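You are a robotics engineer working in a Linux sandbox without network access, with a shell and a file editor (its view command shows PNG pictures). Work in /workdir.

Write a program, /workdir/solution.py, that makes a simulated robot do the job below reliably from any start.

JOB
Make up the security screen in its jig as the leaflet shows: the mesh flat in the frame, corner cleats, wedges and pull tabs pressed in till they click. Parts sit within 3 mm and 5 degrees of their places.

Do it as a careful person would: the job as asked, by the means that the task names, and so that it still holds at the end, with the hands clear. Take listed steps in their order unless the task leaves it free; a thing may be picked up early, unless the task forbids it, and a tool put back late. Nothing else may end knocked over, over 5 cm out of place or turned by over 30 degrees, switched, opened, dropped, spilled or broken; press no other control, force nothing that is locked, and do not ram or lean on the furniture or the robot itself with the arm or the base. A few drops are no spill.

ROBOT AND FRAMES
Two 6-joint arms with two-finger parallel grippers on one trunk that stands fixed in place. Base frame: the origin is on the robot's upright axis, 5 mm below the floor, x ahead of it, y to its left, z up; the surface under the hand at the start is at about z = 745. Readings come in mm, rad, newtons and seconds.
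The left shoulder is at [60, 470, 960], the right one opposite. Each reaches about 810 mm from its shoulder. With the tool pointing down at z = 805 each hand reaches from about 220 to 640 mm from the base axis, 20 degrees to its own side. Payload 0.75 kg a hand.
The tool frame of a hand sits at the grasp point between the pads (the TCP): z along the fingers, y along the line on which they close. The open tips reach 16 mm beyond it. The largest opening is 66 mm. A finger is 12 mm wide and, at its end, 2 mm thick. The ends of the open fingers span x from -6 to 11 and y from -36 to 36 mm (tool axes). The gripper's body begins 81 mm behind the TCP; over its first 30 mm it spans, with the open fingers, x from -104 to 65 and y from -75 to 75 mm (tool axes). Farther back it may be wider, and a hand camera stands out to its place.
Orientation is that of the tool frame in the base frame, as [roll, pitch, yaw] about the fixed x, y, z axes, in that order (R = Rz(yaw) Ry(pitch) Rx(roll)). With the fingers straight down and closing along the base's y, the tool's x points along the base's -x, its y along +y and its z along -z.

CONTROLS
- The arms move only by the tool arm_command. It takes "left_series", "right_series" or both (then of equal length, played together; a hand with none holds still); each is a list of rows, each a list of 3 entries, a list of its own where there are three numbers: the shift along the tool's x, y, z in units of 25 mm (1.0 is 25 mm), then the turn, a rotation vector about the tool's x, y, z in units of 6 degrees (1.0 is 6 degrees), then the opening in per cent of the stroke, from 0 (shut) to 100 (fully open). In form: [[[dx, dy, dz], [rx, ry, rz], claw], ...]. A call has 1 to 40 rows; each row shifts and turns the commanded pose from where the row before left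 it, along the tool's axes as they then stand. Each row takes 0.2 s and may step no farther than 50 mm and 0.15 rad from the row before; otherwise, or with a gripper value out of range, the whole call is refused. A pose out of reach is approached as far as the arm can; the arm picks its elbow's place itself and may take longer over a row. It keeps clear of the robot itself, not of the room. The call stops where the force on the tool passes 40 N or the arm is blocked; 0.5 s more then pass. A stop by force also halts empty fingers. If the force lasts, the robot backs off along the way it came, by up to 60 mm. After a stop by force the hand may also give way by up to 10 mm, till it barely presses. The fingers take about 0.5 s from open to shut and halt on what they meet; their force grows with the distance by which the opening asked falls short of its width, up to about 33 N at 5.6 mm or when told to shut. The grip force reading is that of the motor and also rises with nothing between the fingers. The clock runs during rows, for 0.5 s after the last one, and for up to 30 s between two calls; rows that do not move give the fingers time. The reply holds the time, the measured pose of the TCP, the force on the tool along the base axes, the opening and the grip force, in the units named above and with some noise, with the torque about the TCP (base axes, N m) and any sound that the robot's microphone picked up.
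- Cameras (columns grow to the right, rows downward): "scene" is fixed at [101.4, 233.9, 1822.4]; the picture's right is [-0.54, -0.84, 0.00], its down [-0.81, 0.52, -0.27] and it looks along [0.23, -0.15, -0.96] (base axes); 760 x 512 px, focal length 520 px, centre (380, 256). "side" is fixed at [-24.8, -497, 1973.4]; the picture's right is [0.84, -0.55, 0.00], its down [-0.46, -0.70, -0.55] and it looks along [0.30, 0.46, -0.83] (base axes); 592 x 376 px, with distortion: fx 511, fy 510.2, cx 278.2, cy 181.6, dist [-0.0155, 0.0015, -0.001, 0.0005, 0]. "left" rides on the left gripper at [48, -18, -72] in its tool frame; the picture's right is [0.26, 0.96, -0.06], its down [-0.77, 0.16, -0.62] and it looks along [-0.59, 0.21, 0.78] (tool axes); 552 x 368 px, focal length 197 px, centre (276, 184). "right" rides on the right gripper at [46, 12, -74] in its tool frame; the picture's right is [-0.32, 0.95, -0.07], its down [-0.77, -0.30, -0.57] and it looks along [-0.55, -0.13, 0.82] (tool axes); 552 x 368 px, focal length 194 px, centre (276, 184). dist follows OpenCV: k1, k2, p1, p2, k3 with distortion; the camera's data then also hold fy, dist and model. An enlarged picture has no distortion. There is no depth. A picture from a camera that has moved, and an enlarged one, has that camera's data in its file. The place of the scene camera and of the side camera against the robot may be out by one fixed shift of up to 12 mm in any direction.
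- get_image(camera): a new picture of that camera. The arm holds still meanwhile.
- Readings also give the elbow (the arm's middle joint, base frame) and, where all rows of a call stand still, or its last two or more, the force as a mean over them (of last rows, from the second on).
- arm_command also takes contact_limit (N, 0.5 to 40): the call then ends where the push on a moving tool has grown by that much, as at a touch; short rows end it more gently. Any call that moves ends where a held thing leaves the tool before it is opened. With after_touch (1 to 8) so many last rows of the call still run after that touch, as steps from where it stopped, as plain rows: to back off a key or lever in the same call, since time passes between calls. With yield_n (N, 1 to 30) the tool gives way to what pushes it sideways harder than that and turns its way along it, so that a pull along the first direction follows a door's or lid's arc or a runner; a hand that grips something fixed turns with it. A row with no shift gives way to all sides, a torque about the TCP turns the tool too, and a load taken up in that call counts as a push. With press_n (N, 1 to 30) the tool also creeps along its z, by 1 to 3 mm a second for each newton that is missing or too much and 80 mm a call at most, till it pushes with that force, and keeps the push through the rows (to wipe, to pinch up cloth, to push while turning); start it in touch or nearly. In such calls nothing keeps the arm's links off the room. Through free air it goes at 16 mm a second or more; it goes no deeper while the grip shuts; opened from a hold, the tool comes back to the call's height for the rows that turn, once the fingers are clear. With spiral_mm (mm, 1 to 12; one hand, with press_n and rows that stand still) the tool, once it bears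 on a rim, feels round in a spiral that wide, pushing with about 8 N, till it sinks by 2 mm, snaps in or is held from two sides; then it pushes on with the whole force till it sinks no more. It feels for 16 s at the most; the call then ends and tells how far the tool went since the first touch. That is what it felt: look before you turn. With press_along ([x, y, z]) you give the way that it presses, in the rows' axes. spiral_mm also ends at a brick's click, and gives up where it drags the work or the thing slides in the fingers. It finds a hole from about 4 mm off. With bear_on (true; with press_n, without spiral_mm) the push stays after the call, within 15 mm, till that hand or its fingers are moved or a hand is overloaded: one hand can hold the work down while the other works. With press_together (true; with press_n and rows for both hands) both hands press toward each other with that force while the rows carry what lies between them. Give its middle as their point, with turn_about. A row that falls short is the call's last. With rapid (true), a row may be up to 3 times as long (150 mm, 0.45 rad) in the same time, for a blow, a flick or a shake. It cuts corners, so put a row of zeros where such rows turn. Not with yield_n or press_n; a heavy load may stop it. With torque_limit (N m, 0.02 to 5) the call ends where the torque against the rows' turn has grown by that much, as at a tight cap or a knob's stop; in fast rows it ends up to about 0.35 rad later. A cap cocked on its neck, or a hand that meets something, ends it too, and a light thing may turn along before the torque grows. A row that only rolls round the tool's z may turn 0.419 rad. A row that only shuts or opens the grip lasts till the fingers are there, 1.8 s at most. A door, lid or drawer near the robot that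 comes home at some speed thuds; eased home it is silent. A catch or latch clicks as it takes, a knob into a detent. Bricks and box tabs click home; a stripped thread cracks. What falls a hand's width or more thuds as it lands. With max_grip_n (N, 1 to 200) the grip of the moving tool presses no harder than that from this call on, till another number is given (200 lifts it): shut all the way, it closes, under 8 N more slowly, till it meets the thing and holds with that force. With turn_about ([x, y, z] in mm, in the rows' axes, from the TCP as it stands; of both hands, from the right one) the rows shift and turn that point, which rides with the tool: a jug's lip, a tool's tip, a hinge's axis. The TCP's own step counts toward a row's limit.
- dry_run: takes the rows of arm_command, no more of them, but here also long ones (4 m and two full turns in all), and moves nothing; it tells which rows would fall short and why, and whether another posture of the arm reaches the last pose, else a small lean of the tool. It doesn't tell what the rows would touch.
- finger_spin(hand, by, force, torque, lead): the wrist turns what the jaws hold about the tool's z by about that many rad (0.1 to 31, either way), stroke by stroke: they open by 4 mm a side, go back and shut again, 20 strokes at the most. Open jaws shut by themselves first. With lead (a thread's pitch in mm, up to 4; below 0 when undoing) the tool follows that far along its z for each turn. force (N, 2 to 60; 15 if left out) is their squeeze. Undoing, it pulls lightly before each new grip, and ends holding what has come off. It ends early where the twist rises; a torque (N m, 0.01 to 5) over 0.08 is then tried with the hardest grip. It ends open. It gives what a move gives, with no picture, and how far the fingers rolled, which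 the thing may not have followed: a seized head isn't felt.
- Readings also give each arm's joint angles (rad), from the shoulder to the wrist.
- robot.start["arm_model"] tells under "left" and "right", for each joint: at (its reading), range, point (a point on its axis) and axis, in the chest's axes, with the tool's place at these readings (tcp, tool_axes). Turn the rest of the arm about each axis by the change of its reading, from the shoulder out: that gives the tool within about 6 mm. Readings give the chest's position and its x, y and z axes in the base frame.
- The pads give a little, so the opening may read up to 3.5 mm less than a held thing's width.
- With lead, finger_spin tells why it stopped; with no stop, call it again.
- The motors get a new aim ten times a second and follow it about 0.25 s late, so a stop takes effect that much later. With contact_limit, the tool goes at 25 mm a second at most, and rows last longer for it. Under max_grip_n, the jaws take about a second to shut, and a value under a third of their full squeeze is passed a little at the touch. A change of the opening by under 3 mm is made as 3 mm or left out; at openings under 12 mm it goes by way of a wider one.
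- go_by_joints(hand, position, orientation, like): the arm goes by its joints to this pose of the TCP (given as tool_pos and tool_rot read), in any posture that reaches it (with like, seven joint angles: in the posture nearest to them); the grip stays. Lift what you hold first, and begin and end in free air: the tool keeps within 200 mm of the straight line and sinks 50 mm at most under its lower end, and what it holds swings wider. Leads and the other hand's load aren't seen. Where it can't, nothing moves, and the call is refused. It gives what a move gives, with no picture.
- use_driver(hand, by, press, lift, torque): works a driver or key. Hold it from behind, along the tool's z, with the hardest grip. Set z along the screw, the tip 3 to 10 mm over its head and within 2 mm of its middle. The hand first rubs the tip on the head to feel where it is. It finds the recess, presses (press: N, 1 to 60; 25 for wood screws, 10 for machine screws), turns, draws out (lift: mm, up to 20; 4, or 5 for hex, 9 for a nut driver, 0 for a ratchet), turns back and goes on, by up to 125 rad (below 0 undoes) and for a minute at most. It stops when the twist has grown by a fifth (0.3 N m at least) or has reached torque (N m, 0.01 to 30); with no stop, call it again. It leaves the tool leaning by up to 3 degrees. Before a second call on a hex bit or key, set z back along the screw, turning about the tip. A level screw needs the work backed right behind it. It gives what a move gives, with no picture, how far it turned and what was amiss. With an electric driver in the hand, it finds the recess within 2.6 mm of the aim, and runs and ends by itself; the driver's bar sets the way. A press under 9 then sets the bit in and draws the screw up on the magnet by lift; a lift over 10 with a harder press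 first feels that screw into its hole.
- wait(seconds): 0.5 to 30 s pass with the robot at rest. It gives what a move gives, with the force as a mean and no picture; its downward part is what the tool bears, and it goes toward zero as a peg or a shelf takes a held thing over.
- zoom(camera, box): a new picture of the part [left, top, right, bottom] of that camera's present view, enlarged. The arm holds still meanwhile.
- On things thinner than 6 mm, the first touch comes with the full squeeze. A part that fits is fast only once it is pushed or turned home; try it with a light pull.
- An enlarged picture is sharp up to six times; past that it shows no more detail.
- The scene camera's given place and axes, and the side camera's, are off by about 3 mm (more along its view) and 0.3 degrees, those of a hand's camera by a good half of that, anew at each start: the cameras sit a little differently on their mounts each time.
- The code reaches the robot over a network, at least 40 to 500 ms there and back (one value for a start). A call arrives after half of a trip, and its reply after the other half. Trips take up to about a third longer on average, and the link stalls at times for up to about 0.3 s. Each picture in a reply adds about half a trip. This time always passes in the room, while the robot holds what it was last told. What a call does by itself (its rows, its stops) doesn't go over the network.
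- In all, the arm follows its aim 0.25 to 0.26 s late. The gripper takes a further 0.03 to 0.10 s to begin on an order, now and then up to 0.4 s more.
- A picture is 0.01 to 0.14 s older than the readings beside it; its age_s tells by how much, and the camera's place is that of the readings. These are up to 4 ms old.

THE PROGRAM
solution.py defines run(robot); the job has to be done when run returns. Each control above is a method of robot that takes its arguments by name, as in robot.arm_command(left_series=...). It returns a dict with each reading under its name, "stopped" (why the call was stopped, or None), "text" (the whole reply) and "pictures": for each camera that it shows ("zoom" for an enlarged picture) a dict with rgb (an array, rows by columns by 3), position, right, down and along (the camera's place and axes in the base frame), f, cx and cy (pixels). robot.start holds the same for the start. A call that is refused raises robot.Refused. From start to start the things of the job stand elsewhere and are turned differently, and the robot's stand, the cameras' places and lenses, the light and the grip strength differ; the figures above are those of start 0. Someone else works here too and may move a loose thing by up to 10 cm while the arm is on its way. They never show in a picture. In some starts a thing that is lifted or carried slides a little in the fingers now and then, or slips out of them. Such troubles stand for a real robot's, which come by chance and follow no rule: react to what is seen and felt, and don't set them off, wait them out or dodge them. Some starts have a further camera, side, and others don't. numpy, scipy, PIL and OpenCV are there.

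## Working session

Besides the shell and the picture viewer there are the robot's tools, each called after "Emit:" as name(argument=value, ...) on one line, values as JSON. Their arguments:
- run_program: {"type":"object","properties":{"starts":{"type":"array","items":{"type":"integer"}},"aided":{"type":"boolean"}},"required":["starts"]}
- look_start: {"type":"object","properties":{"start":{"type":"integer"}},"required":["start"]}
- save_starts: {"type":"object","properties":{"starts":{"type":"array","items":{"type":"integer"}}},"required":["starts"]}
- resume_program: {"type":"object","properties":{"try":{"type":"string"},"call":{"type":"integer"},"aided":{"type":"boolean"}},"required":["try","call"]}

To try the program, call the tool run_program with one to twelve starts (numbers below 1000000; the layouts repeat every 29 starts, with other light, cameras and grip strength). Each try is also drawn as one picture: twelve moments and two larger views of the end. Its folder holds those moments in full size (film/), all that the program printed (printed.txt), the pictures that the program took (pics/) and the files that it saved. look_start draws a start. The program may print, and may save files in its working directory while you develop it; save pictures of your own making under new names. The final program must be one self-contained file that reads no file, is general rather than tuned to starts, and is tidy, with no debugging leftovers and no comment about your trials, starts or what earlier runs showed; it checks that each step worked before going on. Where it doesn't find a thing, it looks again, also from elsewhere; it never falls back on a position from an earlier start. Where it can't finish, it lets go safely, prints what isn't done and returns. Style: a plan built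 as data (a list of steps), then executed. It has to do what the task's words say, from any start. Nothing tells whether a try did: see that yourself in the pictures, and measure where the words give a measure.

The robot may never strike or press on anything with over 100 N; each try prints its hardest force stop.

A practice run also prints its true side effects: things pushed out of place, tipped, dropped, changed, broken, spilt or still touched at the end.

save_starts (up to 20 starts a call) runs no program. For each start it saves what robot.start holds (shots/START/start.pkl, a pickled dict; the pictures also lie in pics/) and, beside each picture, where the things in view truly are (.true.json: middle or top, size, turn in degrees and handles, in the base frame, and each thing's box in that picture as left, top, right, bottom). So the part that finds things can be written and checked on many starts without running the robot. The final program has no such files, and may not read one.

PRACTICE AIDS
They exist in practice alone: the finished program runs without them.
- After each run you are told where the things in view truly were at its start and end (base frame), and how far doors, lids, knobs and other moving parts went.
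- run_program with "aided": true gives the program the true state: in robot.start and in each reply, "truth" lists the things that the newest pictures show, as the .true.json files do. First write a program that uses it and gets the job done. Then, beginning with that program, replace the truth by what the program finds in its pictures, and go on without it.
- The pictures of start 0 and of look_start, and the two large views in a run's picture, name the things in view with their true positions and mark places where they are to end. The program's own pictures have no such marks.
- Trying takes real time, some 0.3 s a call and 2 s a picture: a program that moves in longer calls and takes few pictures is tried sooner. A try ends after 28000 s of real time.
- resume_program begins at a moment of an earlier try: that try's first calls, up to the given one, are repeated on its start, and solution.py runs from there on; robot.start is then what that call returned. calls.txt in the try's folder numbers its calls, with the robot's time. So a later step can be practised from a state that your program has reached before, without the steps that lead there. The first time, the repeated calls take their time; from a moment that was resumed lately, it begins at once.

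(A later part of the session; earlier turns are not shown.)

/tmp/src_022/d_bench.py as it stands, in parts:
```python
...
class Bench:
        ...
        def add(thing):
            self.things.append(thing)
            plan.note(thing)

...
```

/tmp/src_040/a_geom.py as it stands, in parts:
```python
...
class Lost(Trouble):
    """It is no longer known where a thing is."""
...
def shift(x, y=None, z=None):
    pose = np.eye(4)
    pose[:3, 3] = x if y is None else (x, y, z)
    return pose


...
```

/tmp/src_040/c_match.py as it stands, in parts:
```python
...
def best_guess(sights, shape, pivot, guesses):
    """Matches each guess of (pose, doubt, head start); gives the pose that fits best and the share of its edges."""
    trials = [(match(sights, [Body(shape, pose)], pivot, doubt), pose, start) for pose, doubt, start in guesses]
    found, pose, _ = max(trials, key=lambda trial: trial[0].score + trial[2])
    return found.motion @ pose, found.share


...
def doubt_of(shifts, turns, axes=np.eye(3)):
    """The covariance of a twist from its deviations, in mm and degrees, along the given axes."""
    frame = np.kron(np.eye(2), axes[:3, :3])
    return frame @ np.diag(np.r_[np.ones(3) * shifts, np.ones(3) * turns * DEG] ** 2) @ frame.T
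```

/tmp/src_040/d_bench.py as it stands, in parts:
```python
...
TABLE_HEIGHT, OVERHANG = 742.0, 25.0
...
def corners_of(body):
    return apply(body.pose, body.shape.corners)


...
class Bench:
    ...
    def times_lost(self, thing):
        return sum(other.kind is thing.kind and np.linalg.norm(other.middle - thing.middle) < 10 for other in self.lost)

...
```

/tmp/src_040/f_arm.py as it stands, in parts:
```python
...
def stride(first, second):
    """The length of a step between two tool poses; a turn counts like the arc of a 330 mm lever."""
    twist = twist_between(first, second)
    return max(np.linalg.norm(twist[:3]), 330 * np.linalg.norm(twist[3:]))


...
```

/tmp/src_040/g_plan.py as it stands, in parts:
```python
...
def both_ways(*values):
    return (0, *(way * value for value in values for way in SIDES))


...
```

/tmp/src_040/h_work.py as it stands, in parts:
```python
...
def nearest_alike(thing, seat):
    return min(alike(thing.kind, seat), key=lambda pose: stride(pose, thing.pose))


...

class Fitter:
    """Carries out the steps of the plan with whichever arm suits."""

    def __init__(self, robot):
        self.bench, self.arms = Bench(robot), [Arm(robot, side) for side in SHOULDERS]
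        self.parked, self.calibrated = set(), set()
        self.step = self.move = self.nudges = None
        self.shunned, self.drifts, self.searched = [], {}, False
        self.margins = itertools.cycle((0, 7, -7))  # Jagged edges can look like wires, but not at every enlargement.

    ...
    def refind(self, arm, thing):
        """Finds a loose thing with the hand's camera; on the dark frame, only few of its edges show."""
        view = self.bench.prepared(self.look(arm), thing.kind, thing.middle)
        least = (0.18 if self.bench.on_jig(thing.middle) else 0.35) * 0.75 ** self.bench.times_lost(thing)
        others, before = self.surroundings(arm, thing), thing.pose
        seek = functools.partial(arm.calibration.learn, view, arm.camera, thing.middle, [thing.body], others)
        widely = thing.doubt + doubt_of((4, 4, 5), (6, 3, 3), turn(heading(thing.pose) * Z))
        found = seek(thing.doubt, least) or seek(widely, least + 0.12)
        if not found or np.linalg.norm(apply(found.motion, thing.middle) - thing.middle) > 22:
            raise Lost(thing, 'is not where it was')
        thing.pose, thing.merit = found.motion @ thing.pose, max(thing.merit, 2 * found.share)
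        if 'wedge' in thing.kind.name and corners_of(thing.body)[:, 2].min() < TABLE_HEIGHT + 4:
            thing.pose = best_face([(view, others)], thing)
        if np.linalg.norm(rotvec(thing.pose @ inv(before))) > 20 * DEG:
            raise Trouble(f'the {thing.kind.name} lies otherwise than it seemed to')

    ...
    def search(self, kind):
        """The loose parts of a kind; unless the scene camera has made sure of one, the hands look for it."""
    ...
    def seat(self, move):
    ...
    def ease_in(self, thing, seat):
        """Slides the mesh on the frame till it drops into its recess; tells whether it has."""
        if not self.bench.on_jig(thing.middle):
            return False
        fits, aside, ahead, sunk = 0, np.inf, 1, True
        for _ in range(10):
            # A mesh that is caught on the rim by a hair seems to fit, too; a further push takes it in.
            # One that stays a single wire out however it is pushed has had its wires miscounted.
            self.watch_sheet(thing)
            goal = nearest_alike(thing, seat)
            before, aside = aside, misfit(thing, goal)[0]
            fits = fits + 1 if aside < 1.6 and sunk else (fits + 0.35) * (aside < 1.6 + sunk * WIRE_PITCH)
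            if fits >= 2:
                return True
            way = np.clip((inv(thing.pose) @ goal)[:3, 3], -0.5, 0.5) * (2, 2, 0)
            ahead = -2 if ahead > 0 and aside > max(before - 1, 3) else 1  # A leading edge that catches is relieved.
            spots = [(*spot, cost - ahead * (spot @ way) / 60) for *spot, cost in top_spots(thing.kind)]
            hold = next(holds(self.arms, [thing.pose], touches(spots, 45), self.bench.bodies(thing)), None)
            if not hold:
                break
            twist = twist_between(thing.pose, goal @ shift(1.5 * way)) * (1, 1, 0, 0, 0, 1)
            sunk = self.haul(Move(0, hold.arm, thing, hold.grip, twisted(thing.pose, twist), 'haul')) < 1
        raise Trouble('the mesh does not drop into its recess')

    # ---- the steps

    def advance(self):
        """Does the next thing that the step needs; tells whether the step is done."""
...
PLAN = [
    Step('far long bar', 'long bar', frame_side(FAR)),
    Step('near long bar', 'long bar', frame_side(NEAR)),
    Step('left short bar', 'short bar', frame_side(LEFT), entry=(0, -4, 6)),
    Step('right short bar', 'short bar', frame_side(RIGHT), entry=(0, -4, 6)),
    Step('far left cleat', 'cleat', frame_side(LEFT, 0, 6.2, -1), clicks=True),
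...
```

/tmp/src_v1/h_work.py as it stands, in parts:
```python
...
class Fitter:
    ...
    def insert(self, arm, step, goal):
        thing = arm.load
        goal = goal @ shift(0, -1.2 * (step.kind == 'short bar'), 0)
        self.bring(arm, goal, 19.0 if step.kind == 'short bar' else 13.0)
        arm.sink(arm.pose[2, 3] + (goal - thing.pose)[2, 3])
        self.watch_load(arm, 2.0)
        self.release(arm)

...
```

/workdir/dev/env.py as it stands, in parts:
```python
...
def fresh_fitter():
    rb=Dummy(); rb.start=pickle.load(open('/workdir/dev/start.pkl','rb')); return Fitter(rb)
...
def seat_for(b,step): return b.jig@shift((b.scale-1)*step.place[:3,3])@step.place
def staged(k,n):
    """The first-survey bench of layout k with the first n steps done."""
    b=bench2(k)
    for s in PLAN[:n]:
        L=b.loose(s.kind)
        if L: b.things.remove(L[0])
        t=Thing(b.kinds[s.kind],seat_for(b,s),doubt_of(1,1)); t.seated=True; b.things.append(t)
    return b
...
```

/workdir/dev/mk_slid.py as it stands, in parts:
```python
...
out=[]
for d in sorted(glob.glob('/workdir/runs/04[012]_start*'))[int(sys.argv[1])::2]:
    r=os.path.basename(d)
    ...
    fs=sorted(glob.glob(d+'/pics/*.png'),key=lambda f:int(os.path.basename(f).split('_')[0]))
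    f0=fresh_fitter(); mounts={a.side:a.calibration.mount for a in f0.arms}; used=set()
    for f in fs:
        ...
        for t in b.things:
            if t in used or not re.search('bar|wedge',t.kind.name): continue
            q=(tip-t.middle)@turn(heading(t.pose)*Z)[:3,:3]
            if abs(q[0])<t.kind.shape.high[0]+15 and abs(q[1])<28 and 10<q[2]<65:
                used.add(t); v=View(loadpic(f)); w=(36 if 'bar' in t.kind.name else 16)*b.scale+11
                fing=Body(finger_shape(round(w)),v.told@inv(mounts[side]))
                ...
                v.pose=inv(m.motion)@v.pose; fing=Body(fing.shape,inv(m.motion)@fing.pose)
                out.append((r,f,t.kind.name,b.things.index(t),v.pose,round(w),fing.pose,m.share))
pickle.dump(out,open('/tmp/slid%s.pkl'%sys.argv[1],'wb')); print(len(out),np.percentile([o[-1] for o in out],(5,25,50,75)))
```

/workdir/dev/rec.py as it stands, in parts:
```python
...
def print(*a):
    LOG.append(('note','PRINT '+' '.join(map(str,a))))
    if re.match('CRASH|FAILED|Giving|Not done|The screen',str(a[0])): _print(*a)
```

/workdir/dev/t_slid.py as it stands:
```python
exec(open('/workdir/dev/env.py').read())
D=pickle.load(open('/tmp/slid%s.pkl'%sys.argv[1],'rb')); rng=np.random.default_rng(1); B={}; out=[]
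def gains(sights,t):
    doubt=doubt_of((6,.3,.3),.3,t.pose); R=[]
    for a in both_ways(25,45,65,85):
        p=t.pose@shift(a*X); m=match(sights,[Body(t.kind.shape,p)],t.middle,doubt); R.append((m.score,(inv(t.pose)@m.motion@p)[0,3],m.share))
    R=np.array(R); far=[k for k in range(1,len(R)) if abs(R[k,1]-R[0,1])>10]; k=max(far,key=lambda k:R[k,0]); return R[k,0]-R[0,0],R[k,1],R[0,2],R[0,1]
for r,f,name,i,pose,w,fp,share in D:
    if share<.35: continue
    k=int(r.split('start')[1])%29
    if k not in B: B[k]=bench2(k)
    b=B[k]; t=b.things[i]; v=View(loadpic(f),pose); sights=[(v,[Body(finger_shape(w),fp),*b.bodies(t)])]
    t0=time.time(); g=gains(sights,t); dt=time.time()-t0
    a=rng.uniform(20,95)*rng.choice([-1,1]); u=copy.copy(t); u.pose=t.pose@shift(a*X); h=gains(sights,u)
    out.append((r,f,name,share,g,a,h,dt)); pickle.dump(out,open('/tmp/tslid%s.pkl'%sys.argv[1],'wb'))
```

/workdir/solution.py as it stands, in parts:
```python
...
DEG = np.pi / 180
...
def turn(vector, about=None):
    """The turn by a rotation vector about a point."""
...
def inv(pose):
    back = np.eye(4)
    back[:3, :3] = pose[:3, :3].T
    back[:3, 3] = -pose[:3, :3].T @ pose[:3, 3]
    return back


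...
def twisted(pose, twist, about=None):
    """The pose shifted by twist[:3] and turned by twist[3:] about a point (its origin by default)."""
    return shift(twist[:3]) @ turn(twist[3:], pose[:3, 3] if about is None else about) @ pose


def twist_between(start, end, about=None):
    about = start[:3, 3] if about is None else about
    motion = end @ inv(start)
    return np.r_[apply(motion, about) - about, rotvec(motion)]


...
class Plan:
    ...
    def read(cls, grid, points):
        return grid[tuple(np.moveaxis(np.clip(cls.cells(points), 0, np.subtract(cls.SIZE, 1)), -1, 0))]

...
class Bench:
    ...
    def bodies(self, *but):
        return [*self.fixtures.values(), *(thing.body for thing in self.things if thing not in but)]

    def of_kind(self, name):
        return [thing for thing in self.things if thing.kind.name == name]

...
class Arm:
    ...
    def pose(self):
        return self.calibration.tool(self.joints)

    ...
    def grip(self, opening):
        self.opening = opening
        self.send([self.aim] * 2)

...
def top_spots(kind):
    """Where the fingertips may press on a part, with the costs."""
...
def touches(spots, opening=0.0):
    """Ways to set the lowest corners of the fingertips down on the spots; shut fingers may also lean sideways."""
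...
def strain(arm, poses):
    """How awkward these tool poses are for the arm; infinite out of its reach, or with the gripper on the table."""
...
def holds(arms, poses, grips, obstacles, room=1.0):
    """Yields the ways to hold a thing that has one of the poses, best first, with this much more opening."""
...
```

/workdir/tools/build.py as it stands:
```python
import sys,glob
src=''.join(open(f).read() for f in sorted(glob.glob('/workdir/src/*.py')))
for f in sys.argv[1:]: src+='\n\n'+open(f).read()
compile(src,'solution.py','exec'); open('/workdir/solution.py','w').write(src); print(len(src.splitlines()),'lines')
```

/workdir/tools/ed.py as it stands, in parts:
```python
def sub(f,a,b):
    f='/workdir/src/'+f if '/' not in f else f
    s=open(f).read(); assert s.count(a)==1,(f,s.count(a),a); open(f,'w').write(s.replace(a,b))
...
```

```bash
cd /workdir && (timeout 150 python3 dev/t_slid.py 0 & timeout 150 python3 dev/t_slid.py 1; wait); cat > /tmp/r.py <<'EOF'
import pickle,numpy as np
np.set_printoptions(linewidth=200,suppress=True,precision=1)
O=sum((pickle.load(open('/tmp/tslid%d.pkl'%k,'rb')) for k in(0,1)),[])
print(len(O),'time',np.mean([o[-1] for o in O]))
for n in('long bar','short bar','long wedge','short wedge'):
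    S=[o for o in O if o[2]==n]; neg=np.array([o[4][0] for o in S]); pos=np.array([o[6][0] for o in S if o[6][2]>.35])
    print(n,len(S),'neg top',np.sort(neg)[::-1][:8],'| pos',len(pos),np.percentile(pos,(10,25,50,75)), [ (th,round((neg>th).mean(),2),round((pos>th).mean(),2)) for th in(10,15,20,25)])
for o in sorted(O,key=lambda o:-o[4][0])[:10]: print(o[0],o[1].split('/')[-1],o[2],round(o[3],2),np.array(o[4]))
EOF
python3 /tmp/r.py
```

```text
247 time 0.42120468761274205
long bar 65 neg top [53.2 33.5 10.   6.8  0.2 -0.3 -2.  -4.1] | pos 53 [15.4 23.1 35.7 50.4] [(10, np.float64(0.03), np.float64(0.96)), (15, np.float64(0.03), np.float64(0.91)), (20, np.float64(0.03), np.float64(0.81)), (25, np.float64(0.03), np.float64(0.72))]
short bar 59 neg top [ 2.8 -1.5 -1.9 -2.3 -4.4 -4.9 -6.3 -6.6] | pos 35 [17.  25.3 43.8 58.4] [(10, np.float64(0.0), np.float64(0.94)), (15, np.float64(0.0), np.float64(0.91)), (20, np.float64(0.0), np.float64(0.86)), (25, np.float64(0.0), np.float64(0.77))]
long wedge 64 neg top [22.4 20.2 19.8 18.6 16.5 14.6 11.1  9.3] | pos 64 [ 5.3 15.4 30.3 43.3] [(10, np.float64(0.11), np.float64(0.88)), (15, np.float64(0.08), np.float64(0.75)), (20, np.float64(0.03), np.float64(0.56)), (25, np.float64(0.0), np.float64(0.55))]
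short wedge 59 neg top [ 18.1   8.   -2.1  -4.7  -5.6  -6.1  -9.6 -13.4] | pos 47 [22.2 31.3 38.8 51.2] [(10, np.float64(0.02), np.float64(0.94)), (15, np.float64(0.02), np.float64(0.91)), (20, np.float64(0.0), np.float64(0.91)), (25, np.float64(0.0), np.float64(0.87))]
042_start387 148_left.png long bar 0.53 [ 53.2 -43.4   0.5  -1.6]
040_start322 048_left.png long bar 0.49 [ 33.5 -78.6   0.5   0. ]
042_start397 642_right.png long wedge 0.68 [22.4 22.2  0.7  0.1]
042_start373 585_right.png long wedge 0.68 [ 20.2 -16.9   0.7   0.7]
041_start370 545_right.png long wedge 0.73 [ 19.8 -16.6   0.7   0.6]
042_start374 508_right.png long wedge 0.75 [ 18.6 -18.5   0.7  -1.7]
040_start320 842_right.png short wedge 0.51 [ 18.1 -18.5   0.5  10.5]
041_start358 1660_right.png long wedge 0.65 [16.5 32.5  0.6 -0.2]
042_start372 552_right.png long wedge 0.75 [ 14.6 -23.6   0.7  -3.9]
042_start394 644_right.png long wedge 0.7 [ 11.1 -45.1   0.7   0.4]
```

```bash
cd /workdir && cat > /tmp/e.py <<'EOF'
import sys; sys.path.insert(0,'tools')
from ed import sub
sub('src/h_work.py','''class Fitter:
''','''def slid(sights, thing):
    """Whether a bar fits the picture much better some way along its length, where its sides look just the same."""
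    doubt = doubt_of((6, 0.3, 0.3), 0.3, thing.pose)
    guesses = [(thing.pose @ shift(along * X), doubt, 12 * (along == 0)) for along in both_ways(25, 45, 65, 85)]
    return stride(best_guess(sights, thing.kind.shape, thing.middle, guesses)[0], thing.pose) > 12


class Fitter:
''')
sub('src/h_work.py','''        if 'wedge' in thing.kind.name and corners_of(thing.body)[:, 2].min() < TABLE_HEIGHT + 4:
''','''        on_table = corners_of(thing.body)[:, 2].min() < TABLE_HEIGHT + 4
        if 'bar' in thing.kind.name and on_table and not self.bench.times_lost(thing) and slid([(view, others)], thing):
            raise Lost(thing, 'has been moved along its length')
        if 'wedge' in thing.kind.name and on_table:
''')
EOF
cat tools/ed.py; python3 /tmp/e.py; sed -n '/^def stride/,/^def /p' src/*.py | head -8; grep -n "^PLATE\|PLATE *=\|PLATE,.*=" src/*.py | head -3; sed -n '/^def strain/,/^def [a-rt-z]/p;/^def holds/,/^def [a-gi-z]/p;/^def touches/,/^def [a-su-z]/p' src/*.py; for r in 040 041 042; do for d in runs/${r}_*; do echo -n "$(basename $d):$(ls $d/pics/*.png | wc -l):$(date -u -r $d/printed.txt +%H%M) "; done; echo; done; cat runs/040_start322/printed.txt
```

```text
def sub(f,a,b):
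    f='/workdir/src/'+f if '/' not in f else f
    s=open(f).read(); assert s.count(a)==1,(f,s.count(a),a); open(f,'w').write(s.replace(a,b))
def between(f,a,b,new):
    f='/workdir/src/'+f if '/' not in f else f
    s=open(f).read(); assert s.count(a)==1,(f,s.count(a),a); i=s.index(a); j=s.index(b,i+1) if b else len(s); open(f,'w').write(s[:i]+new+s[j:])
def stride(first, second):
    """The length of a step between two tool poses; a turn counts like the arc of a 330 mm lever."""
    twist = twist_between(first, second)
    return max(np.linalg.norm(twist[:3]), 330 * np.linalg.norm(twist[3:]))


def along_pads(pose):
src/b_shape.py:117:PLATE, STOP_HEIGHT, REST_HEIGHT, BOARD_FLOOR = 12.0, 6.8, 26.5, 9.0
def touches(spots, opening=0.0):
    """Ways to set the lowest corners of the fingertips down on the spots; shut fingers may also lean sideways."""
    grips = [grip for yaw in range(0, 180, 20) for grip in pinches(spots, 0.0, 0.0, yaw=yaw * DEG, room=opening)]
    grips += [grip._replace(cost=grip.cost - 3.5) for yaw in range(0, 360, 15) if not opening
              for grip in pinches(spots, 0.0, 0.0, (30, 37, 44, 50), yaw * DEG, [0], 0.0)]
    return [grip._replace(pose=shift(5 * np.sign(grip.pose[2, 0].round(3)) * grip.pose[:3, 0] * (1, 1, 0)) @ grip.pose,
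                          dig=2.5) for grip in grips]


@functools.lru_cache(maxsize=None)
def sheet_grips(shape):
def strain(arm, poses):
    """How awkward these tool poses are for the arm; infinite out of its reach, or with the gripper on the table."""
    joints = arm.calibration.joints(poses)
    room = np.ones((*joints.shape[:-1], 7))
    room[..., :6] = np.minimum(joints - JOINT_LOW, JOINT_HIGH - joints) / (0.4, 0.17, 0.45, 1.4, 0.25, 0.6)
    room[..., 6] = (poses[..., 2, :3] @ GRIPPER.corners.T).min(-1) + poses[..., 2, 3] > TABLE_HEIGHT + 6
    near = (room > 0.1).all(-1) & (poses[..., 0, 3] < 420)
    if near.any():
        room[near, 6] = (plinth_room(arm.side, joints[near]) - 3) / 20
    room = np.clip(room, 0.1, 1)
    return np.where((room > 0.1).all(-1), ((1 - room) ** 2 * (0.8 + 0.4 / room)).sum(-1), np.inf)


def hand_fits(pose, opening, obstacles):
def holds(arms, poses, grips, obstacles, room=1.0):
    """Yields the ways to hold a thing that has one of the poses, best first, with this much more opening."""
    found, table = [], np.array([grip.pose for grip in grips])
    for arm, pose in itertools.product(arms, poses) if grips else ():
        found += [Hold(cost + grip.cost, arm, grip, pose) for cost, grip in zip(strain(arm, pose @ table), grips)]
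    for hold in sorted(found, key=COST)[:400]:
        if hold.cost < np.inf and hand_fits(hold.pose @ hold.grip.pose, hold.grip.opening + room, obstacles):
            yield hold


def direct(bench, arm, thing, grips, seat):
040_start320:269:2140 040_start321:228:2135 040_start322:225:2132 040_start324:206:2130 040_start325:235:2130 040_start327:355:2146 040_start328:315:2140 040_start331:220:2131 040_start332:257:2132 040_start333:239:2133 040_start339:286:2141 040_start340:266:2136 
041_start348:402:2247 041_start352:218:2224 041_start355:251:2230 041_start358:450:2337 041_start359:240:2227 041_start363:206:2226 041_start364:236:2227 041_start365:219:2230 041_start366:295:2238 041_start367:245:2229 041_start370:207:2228 041_start371:222:2229 
042_start372:236:0548 042_start373:268:0557 042_start374:237:0548 042_start375:246:0548 042_start376:270:0551 042_start377:237:0552 042_start384:231:0549 042_start387:870:0701 042_start394:316:0558 042_start395:221:0546 042_start396:272:0553 042_start397:270:0552 
left short bar: the short bar slipped out of the fingers
left short bar: the short bar slipped out of the fingers
The screen is made up.
```

```bash
cd /workdir && cat > /tmp/e.py <<'EOF'
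import sys; sys.path.insert(0,'tools')
from ed import sub
sub('src/h_work.py','''            hold = next(holds(self.arms, [thing.pose], touches(spots, 45), self.bench.bodies(thing)), None)
            if not hold:
                break
            twist = twist_between(thing.pose, goal @ shift(1.5 * way)) * (1, 1, 0, 0, 0, 1)
''','''            twist = twist_between(thing.pose, goal @ shift(1.5 * way)) * (1, 1, 0, 0, 0, 1)
            path = np.array([twisted(thing.pose, share * twist) for share in np.linspace(0, 1, 6)])
            choices = holds(self.arms, [thing.pose], touches(spots, 45), self.bench.bodies(thing))
            hold = next((hold for hold in choices if strain(hold.arm, path @ hold.grip.pose).max() < np.inf), None)
            if not hold:
                break
''')
EOF
python3 /tmp/e.py
cat > /tmp/t1.py <<'EOF'
exec(open('/workdir/dev/env.py').read())
f=fresh_fitter(); rng=np.random.default_rng(0)
for big in (0,1):
    R=[]
    for k in range(0,27,1+big*0):
        b=staged(k,8); seat=seat_for(b,PLAN[8]); t=b.of_kind('mesh')[0]
        t.pose=seat@shift(*rng.uniform(-1,1,2)*(40 if big else 10),2)@turn(rng.choice([-1,1])*(rng.uniform(55,88) if big else rng.uniform(0,8))*DEG*Z)
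        goal=nearest_alike(t,seat); way=np.clip((inv(t.pose)@goal)[:3,3],-.5,.5)*(2,2,0)
        spots=[(*s,c-(s@way)/60) for *s,c in top_spots(t.kind)]; tw=twist_between(t.pose,goal)*(1,1,0,0,0,1)
        path=np.array([twisted(t.pose,s*tw) for s in np.linspace(0,1,6)])
        R.append(next((i for i,h in enumerate(holds(f.arms,[t.pose],touches(spots,45),b.bodies(t))) if strain(h.arm,path@h.grip.pose).max()<np.inf),None))
    print('big turn' if big else 'small turn','rank of first hold that reaches all the way',R,flush=True)
EOF
cat > /tmp/t2.py <<'EOF'
src=open('/workdir/dev/mk_slid.py').read().replace("used=set()","used=[]").replace("t in used or not re.search('bar|wedge'","used.count(t)>1 or not re.search('bar'").replace("used.add(t)","used.append(t)").replace("[int(sys.argv[1])::2]","[::2]").replace("10<q[2]","0<q[2]")
src=src[:src.index("                out.append")]+"""                if m.share>.35:
                    s=[(v,[fing,*b.bodies(t)])]; u=copy.copy(t); u.pose=t.pose@shift((-1)**(len(out)//2)*(25+len(out)//2*17%70)*X); out.append((r,f[-13:],slid(s,t),slid(s,u)))
print(len(out),'alarms as it lay',[o[:2] for o in out if o[2]],'found when shifted',np.mean([o[3] for o in out]))
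"""
exec(src)
EOF
(timeout 140 python3 /tmp/t1.py & timeout 140 python3 /tmp/t2.py; wait); python3 tools/build.py; python3 tools/lint.py; diff solution.py dev/solution_040.py
```

```text
small turn rank of first hold that reaches all the way [0, 0, 0, 0, 0, 0, 0, 0, 0, 0, 0, 0, 0, 0, 0, 0, 0, 0, 0, 0, 0, 0, 0, 0, 0, 0, 0]
big turn rank of first hold that reaches all the way [0, 14, 3, 0, 11, 0, 20, 16, 42, 0, 0, 11, 8, 16, 0, 0, 4, 6, 72, 114, 0, 29, 26, 51, 3, 23, 9]
2429 lines
1862,1868d1861
< def slid(sights, thing):
<     """Whether a bar fits the picture much better some way along its length, where its sides look just the same."""
<     doubt = doubt_of((6, 0.3, 0.3), 0.3, thing.pose)
<     guesses = [(thing.pose @ shift(along * X), doubt, 12 * (along == 0)) for along in both_ways(25, 45, 65, 85)]
<     return stride(best_guess(sights, thing.kind.shape, thing.middle, guesses)[0], thing.pose) > 12
< 
< 
1958,1961c1951
<         on_table = corners_of(thing.body)[:, 2].min() < TABLE_HEIGHT + 4
<         if 'bar' in thing.kind.name and on_table and not self.bench.times_lost(thing) and slid([(view, others)], thing):
<             raise Lost(thing, 'has been moved along its length')
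<         if 'wedge' in thing.kind.name and on_table:
---
>         if 'wedge' in thing.kind.name and corners_of(thing.body)[:, 2].min() < TABLE_HEIGHT + 4:
2310,2313c2300
<             twist = twist_between(thing.pose, goal @ shift(1.5 * way)) * (1, 1, 0, 0, 0, 1)
<             path = np.array([twisted(thing.pose, share * twist) for share in np.linspace(0, 1, 6)])
<             choices = holds(self.arms, [thing.pose], touches(spots, 45), self.bench.bodies(thing))
<             hold = next((hold for hold in choices if strain(hold.arm, path @ hold.grip.pose).max() < np.inf), None)
---
>             hold = next(holds(self.arms, [thing.pose], touches(spots, 45), self.bench.bodies(thing)), None)
2315a2303
>             twist = twist_between(thing.pose, goal @ shift(1.5 * way)) * (1, 1, 0, 0, 0, 1)
```

```bash
cd /workdir && sed -i 's/"\[::2\]"/"[int(sys.argv[1])::8]"/' /tmp/t2.py && (timeout 100 python3 /tmp/t2.py 7 & timeout 100 python3 /tmp/t2.py 3; wait); python3 -c "import solution; print(solution.run)"; cp solution.py dev/solution_043.py
```

```text
28 alarms as it lay [('042_start387', '/148_left.png'), ('042_start387', '/150_left.png')] found when shifted 0.9642857142857143
31 alarms as it lay [] found when shifted 0.8709677419354839
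<function run at 0x7fc9ae6f76a0>
```

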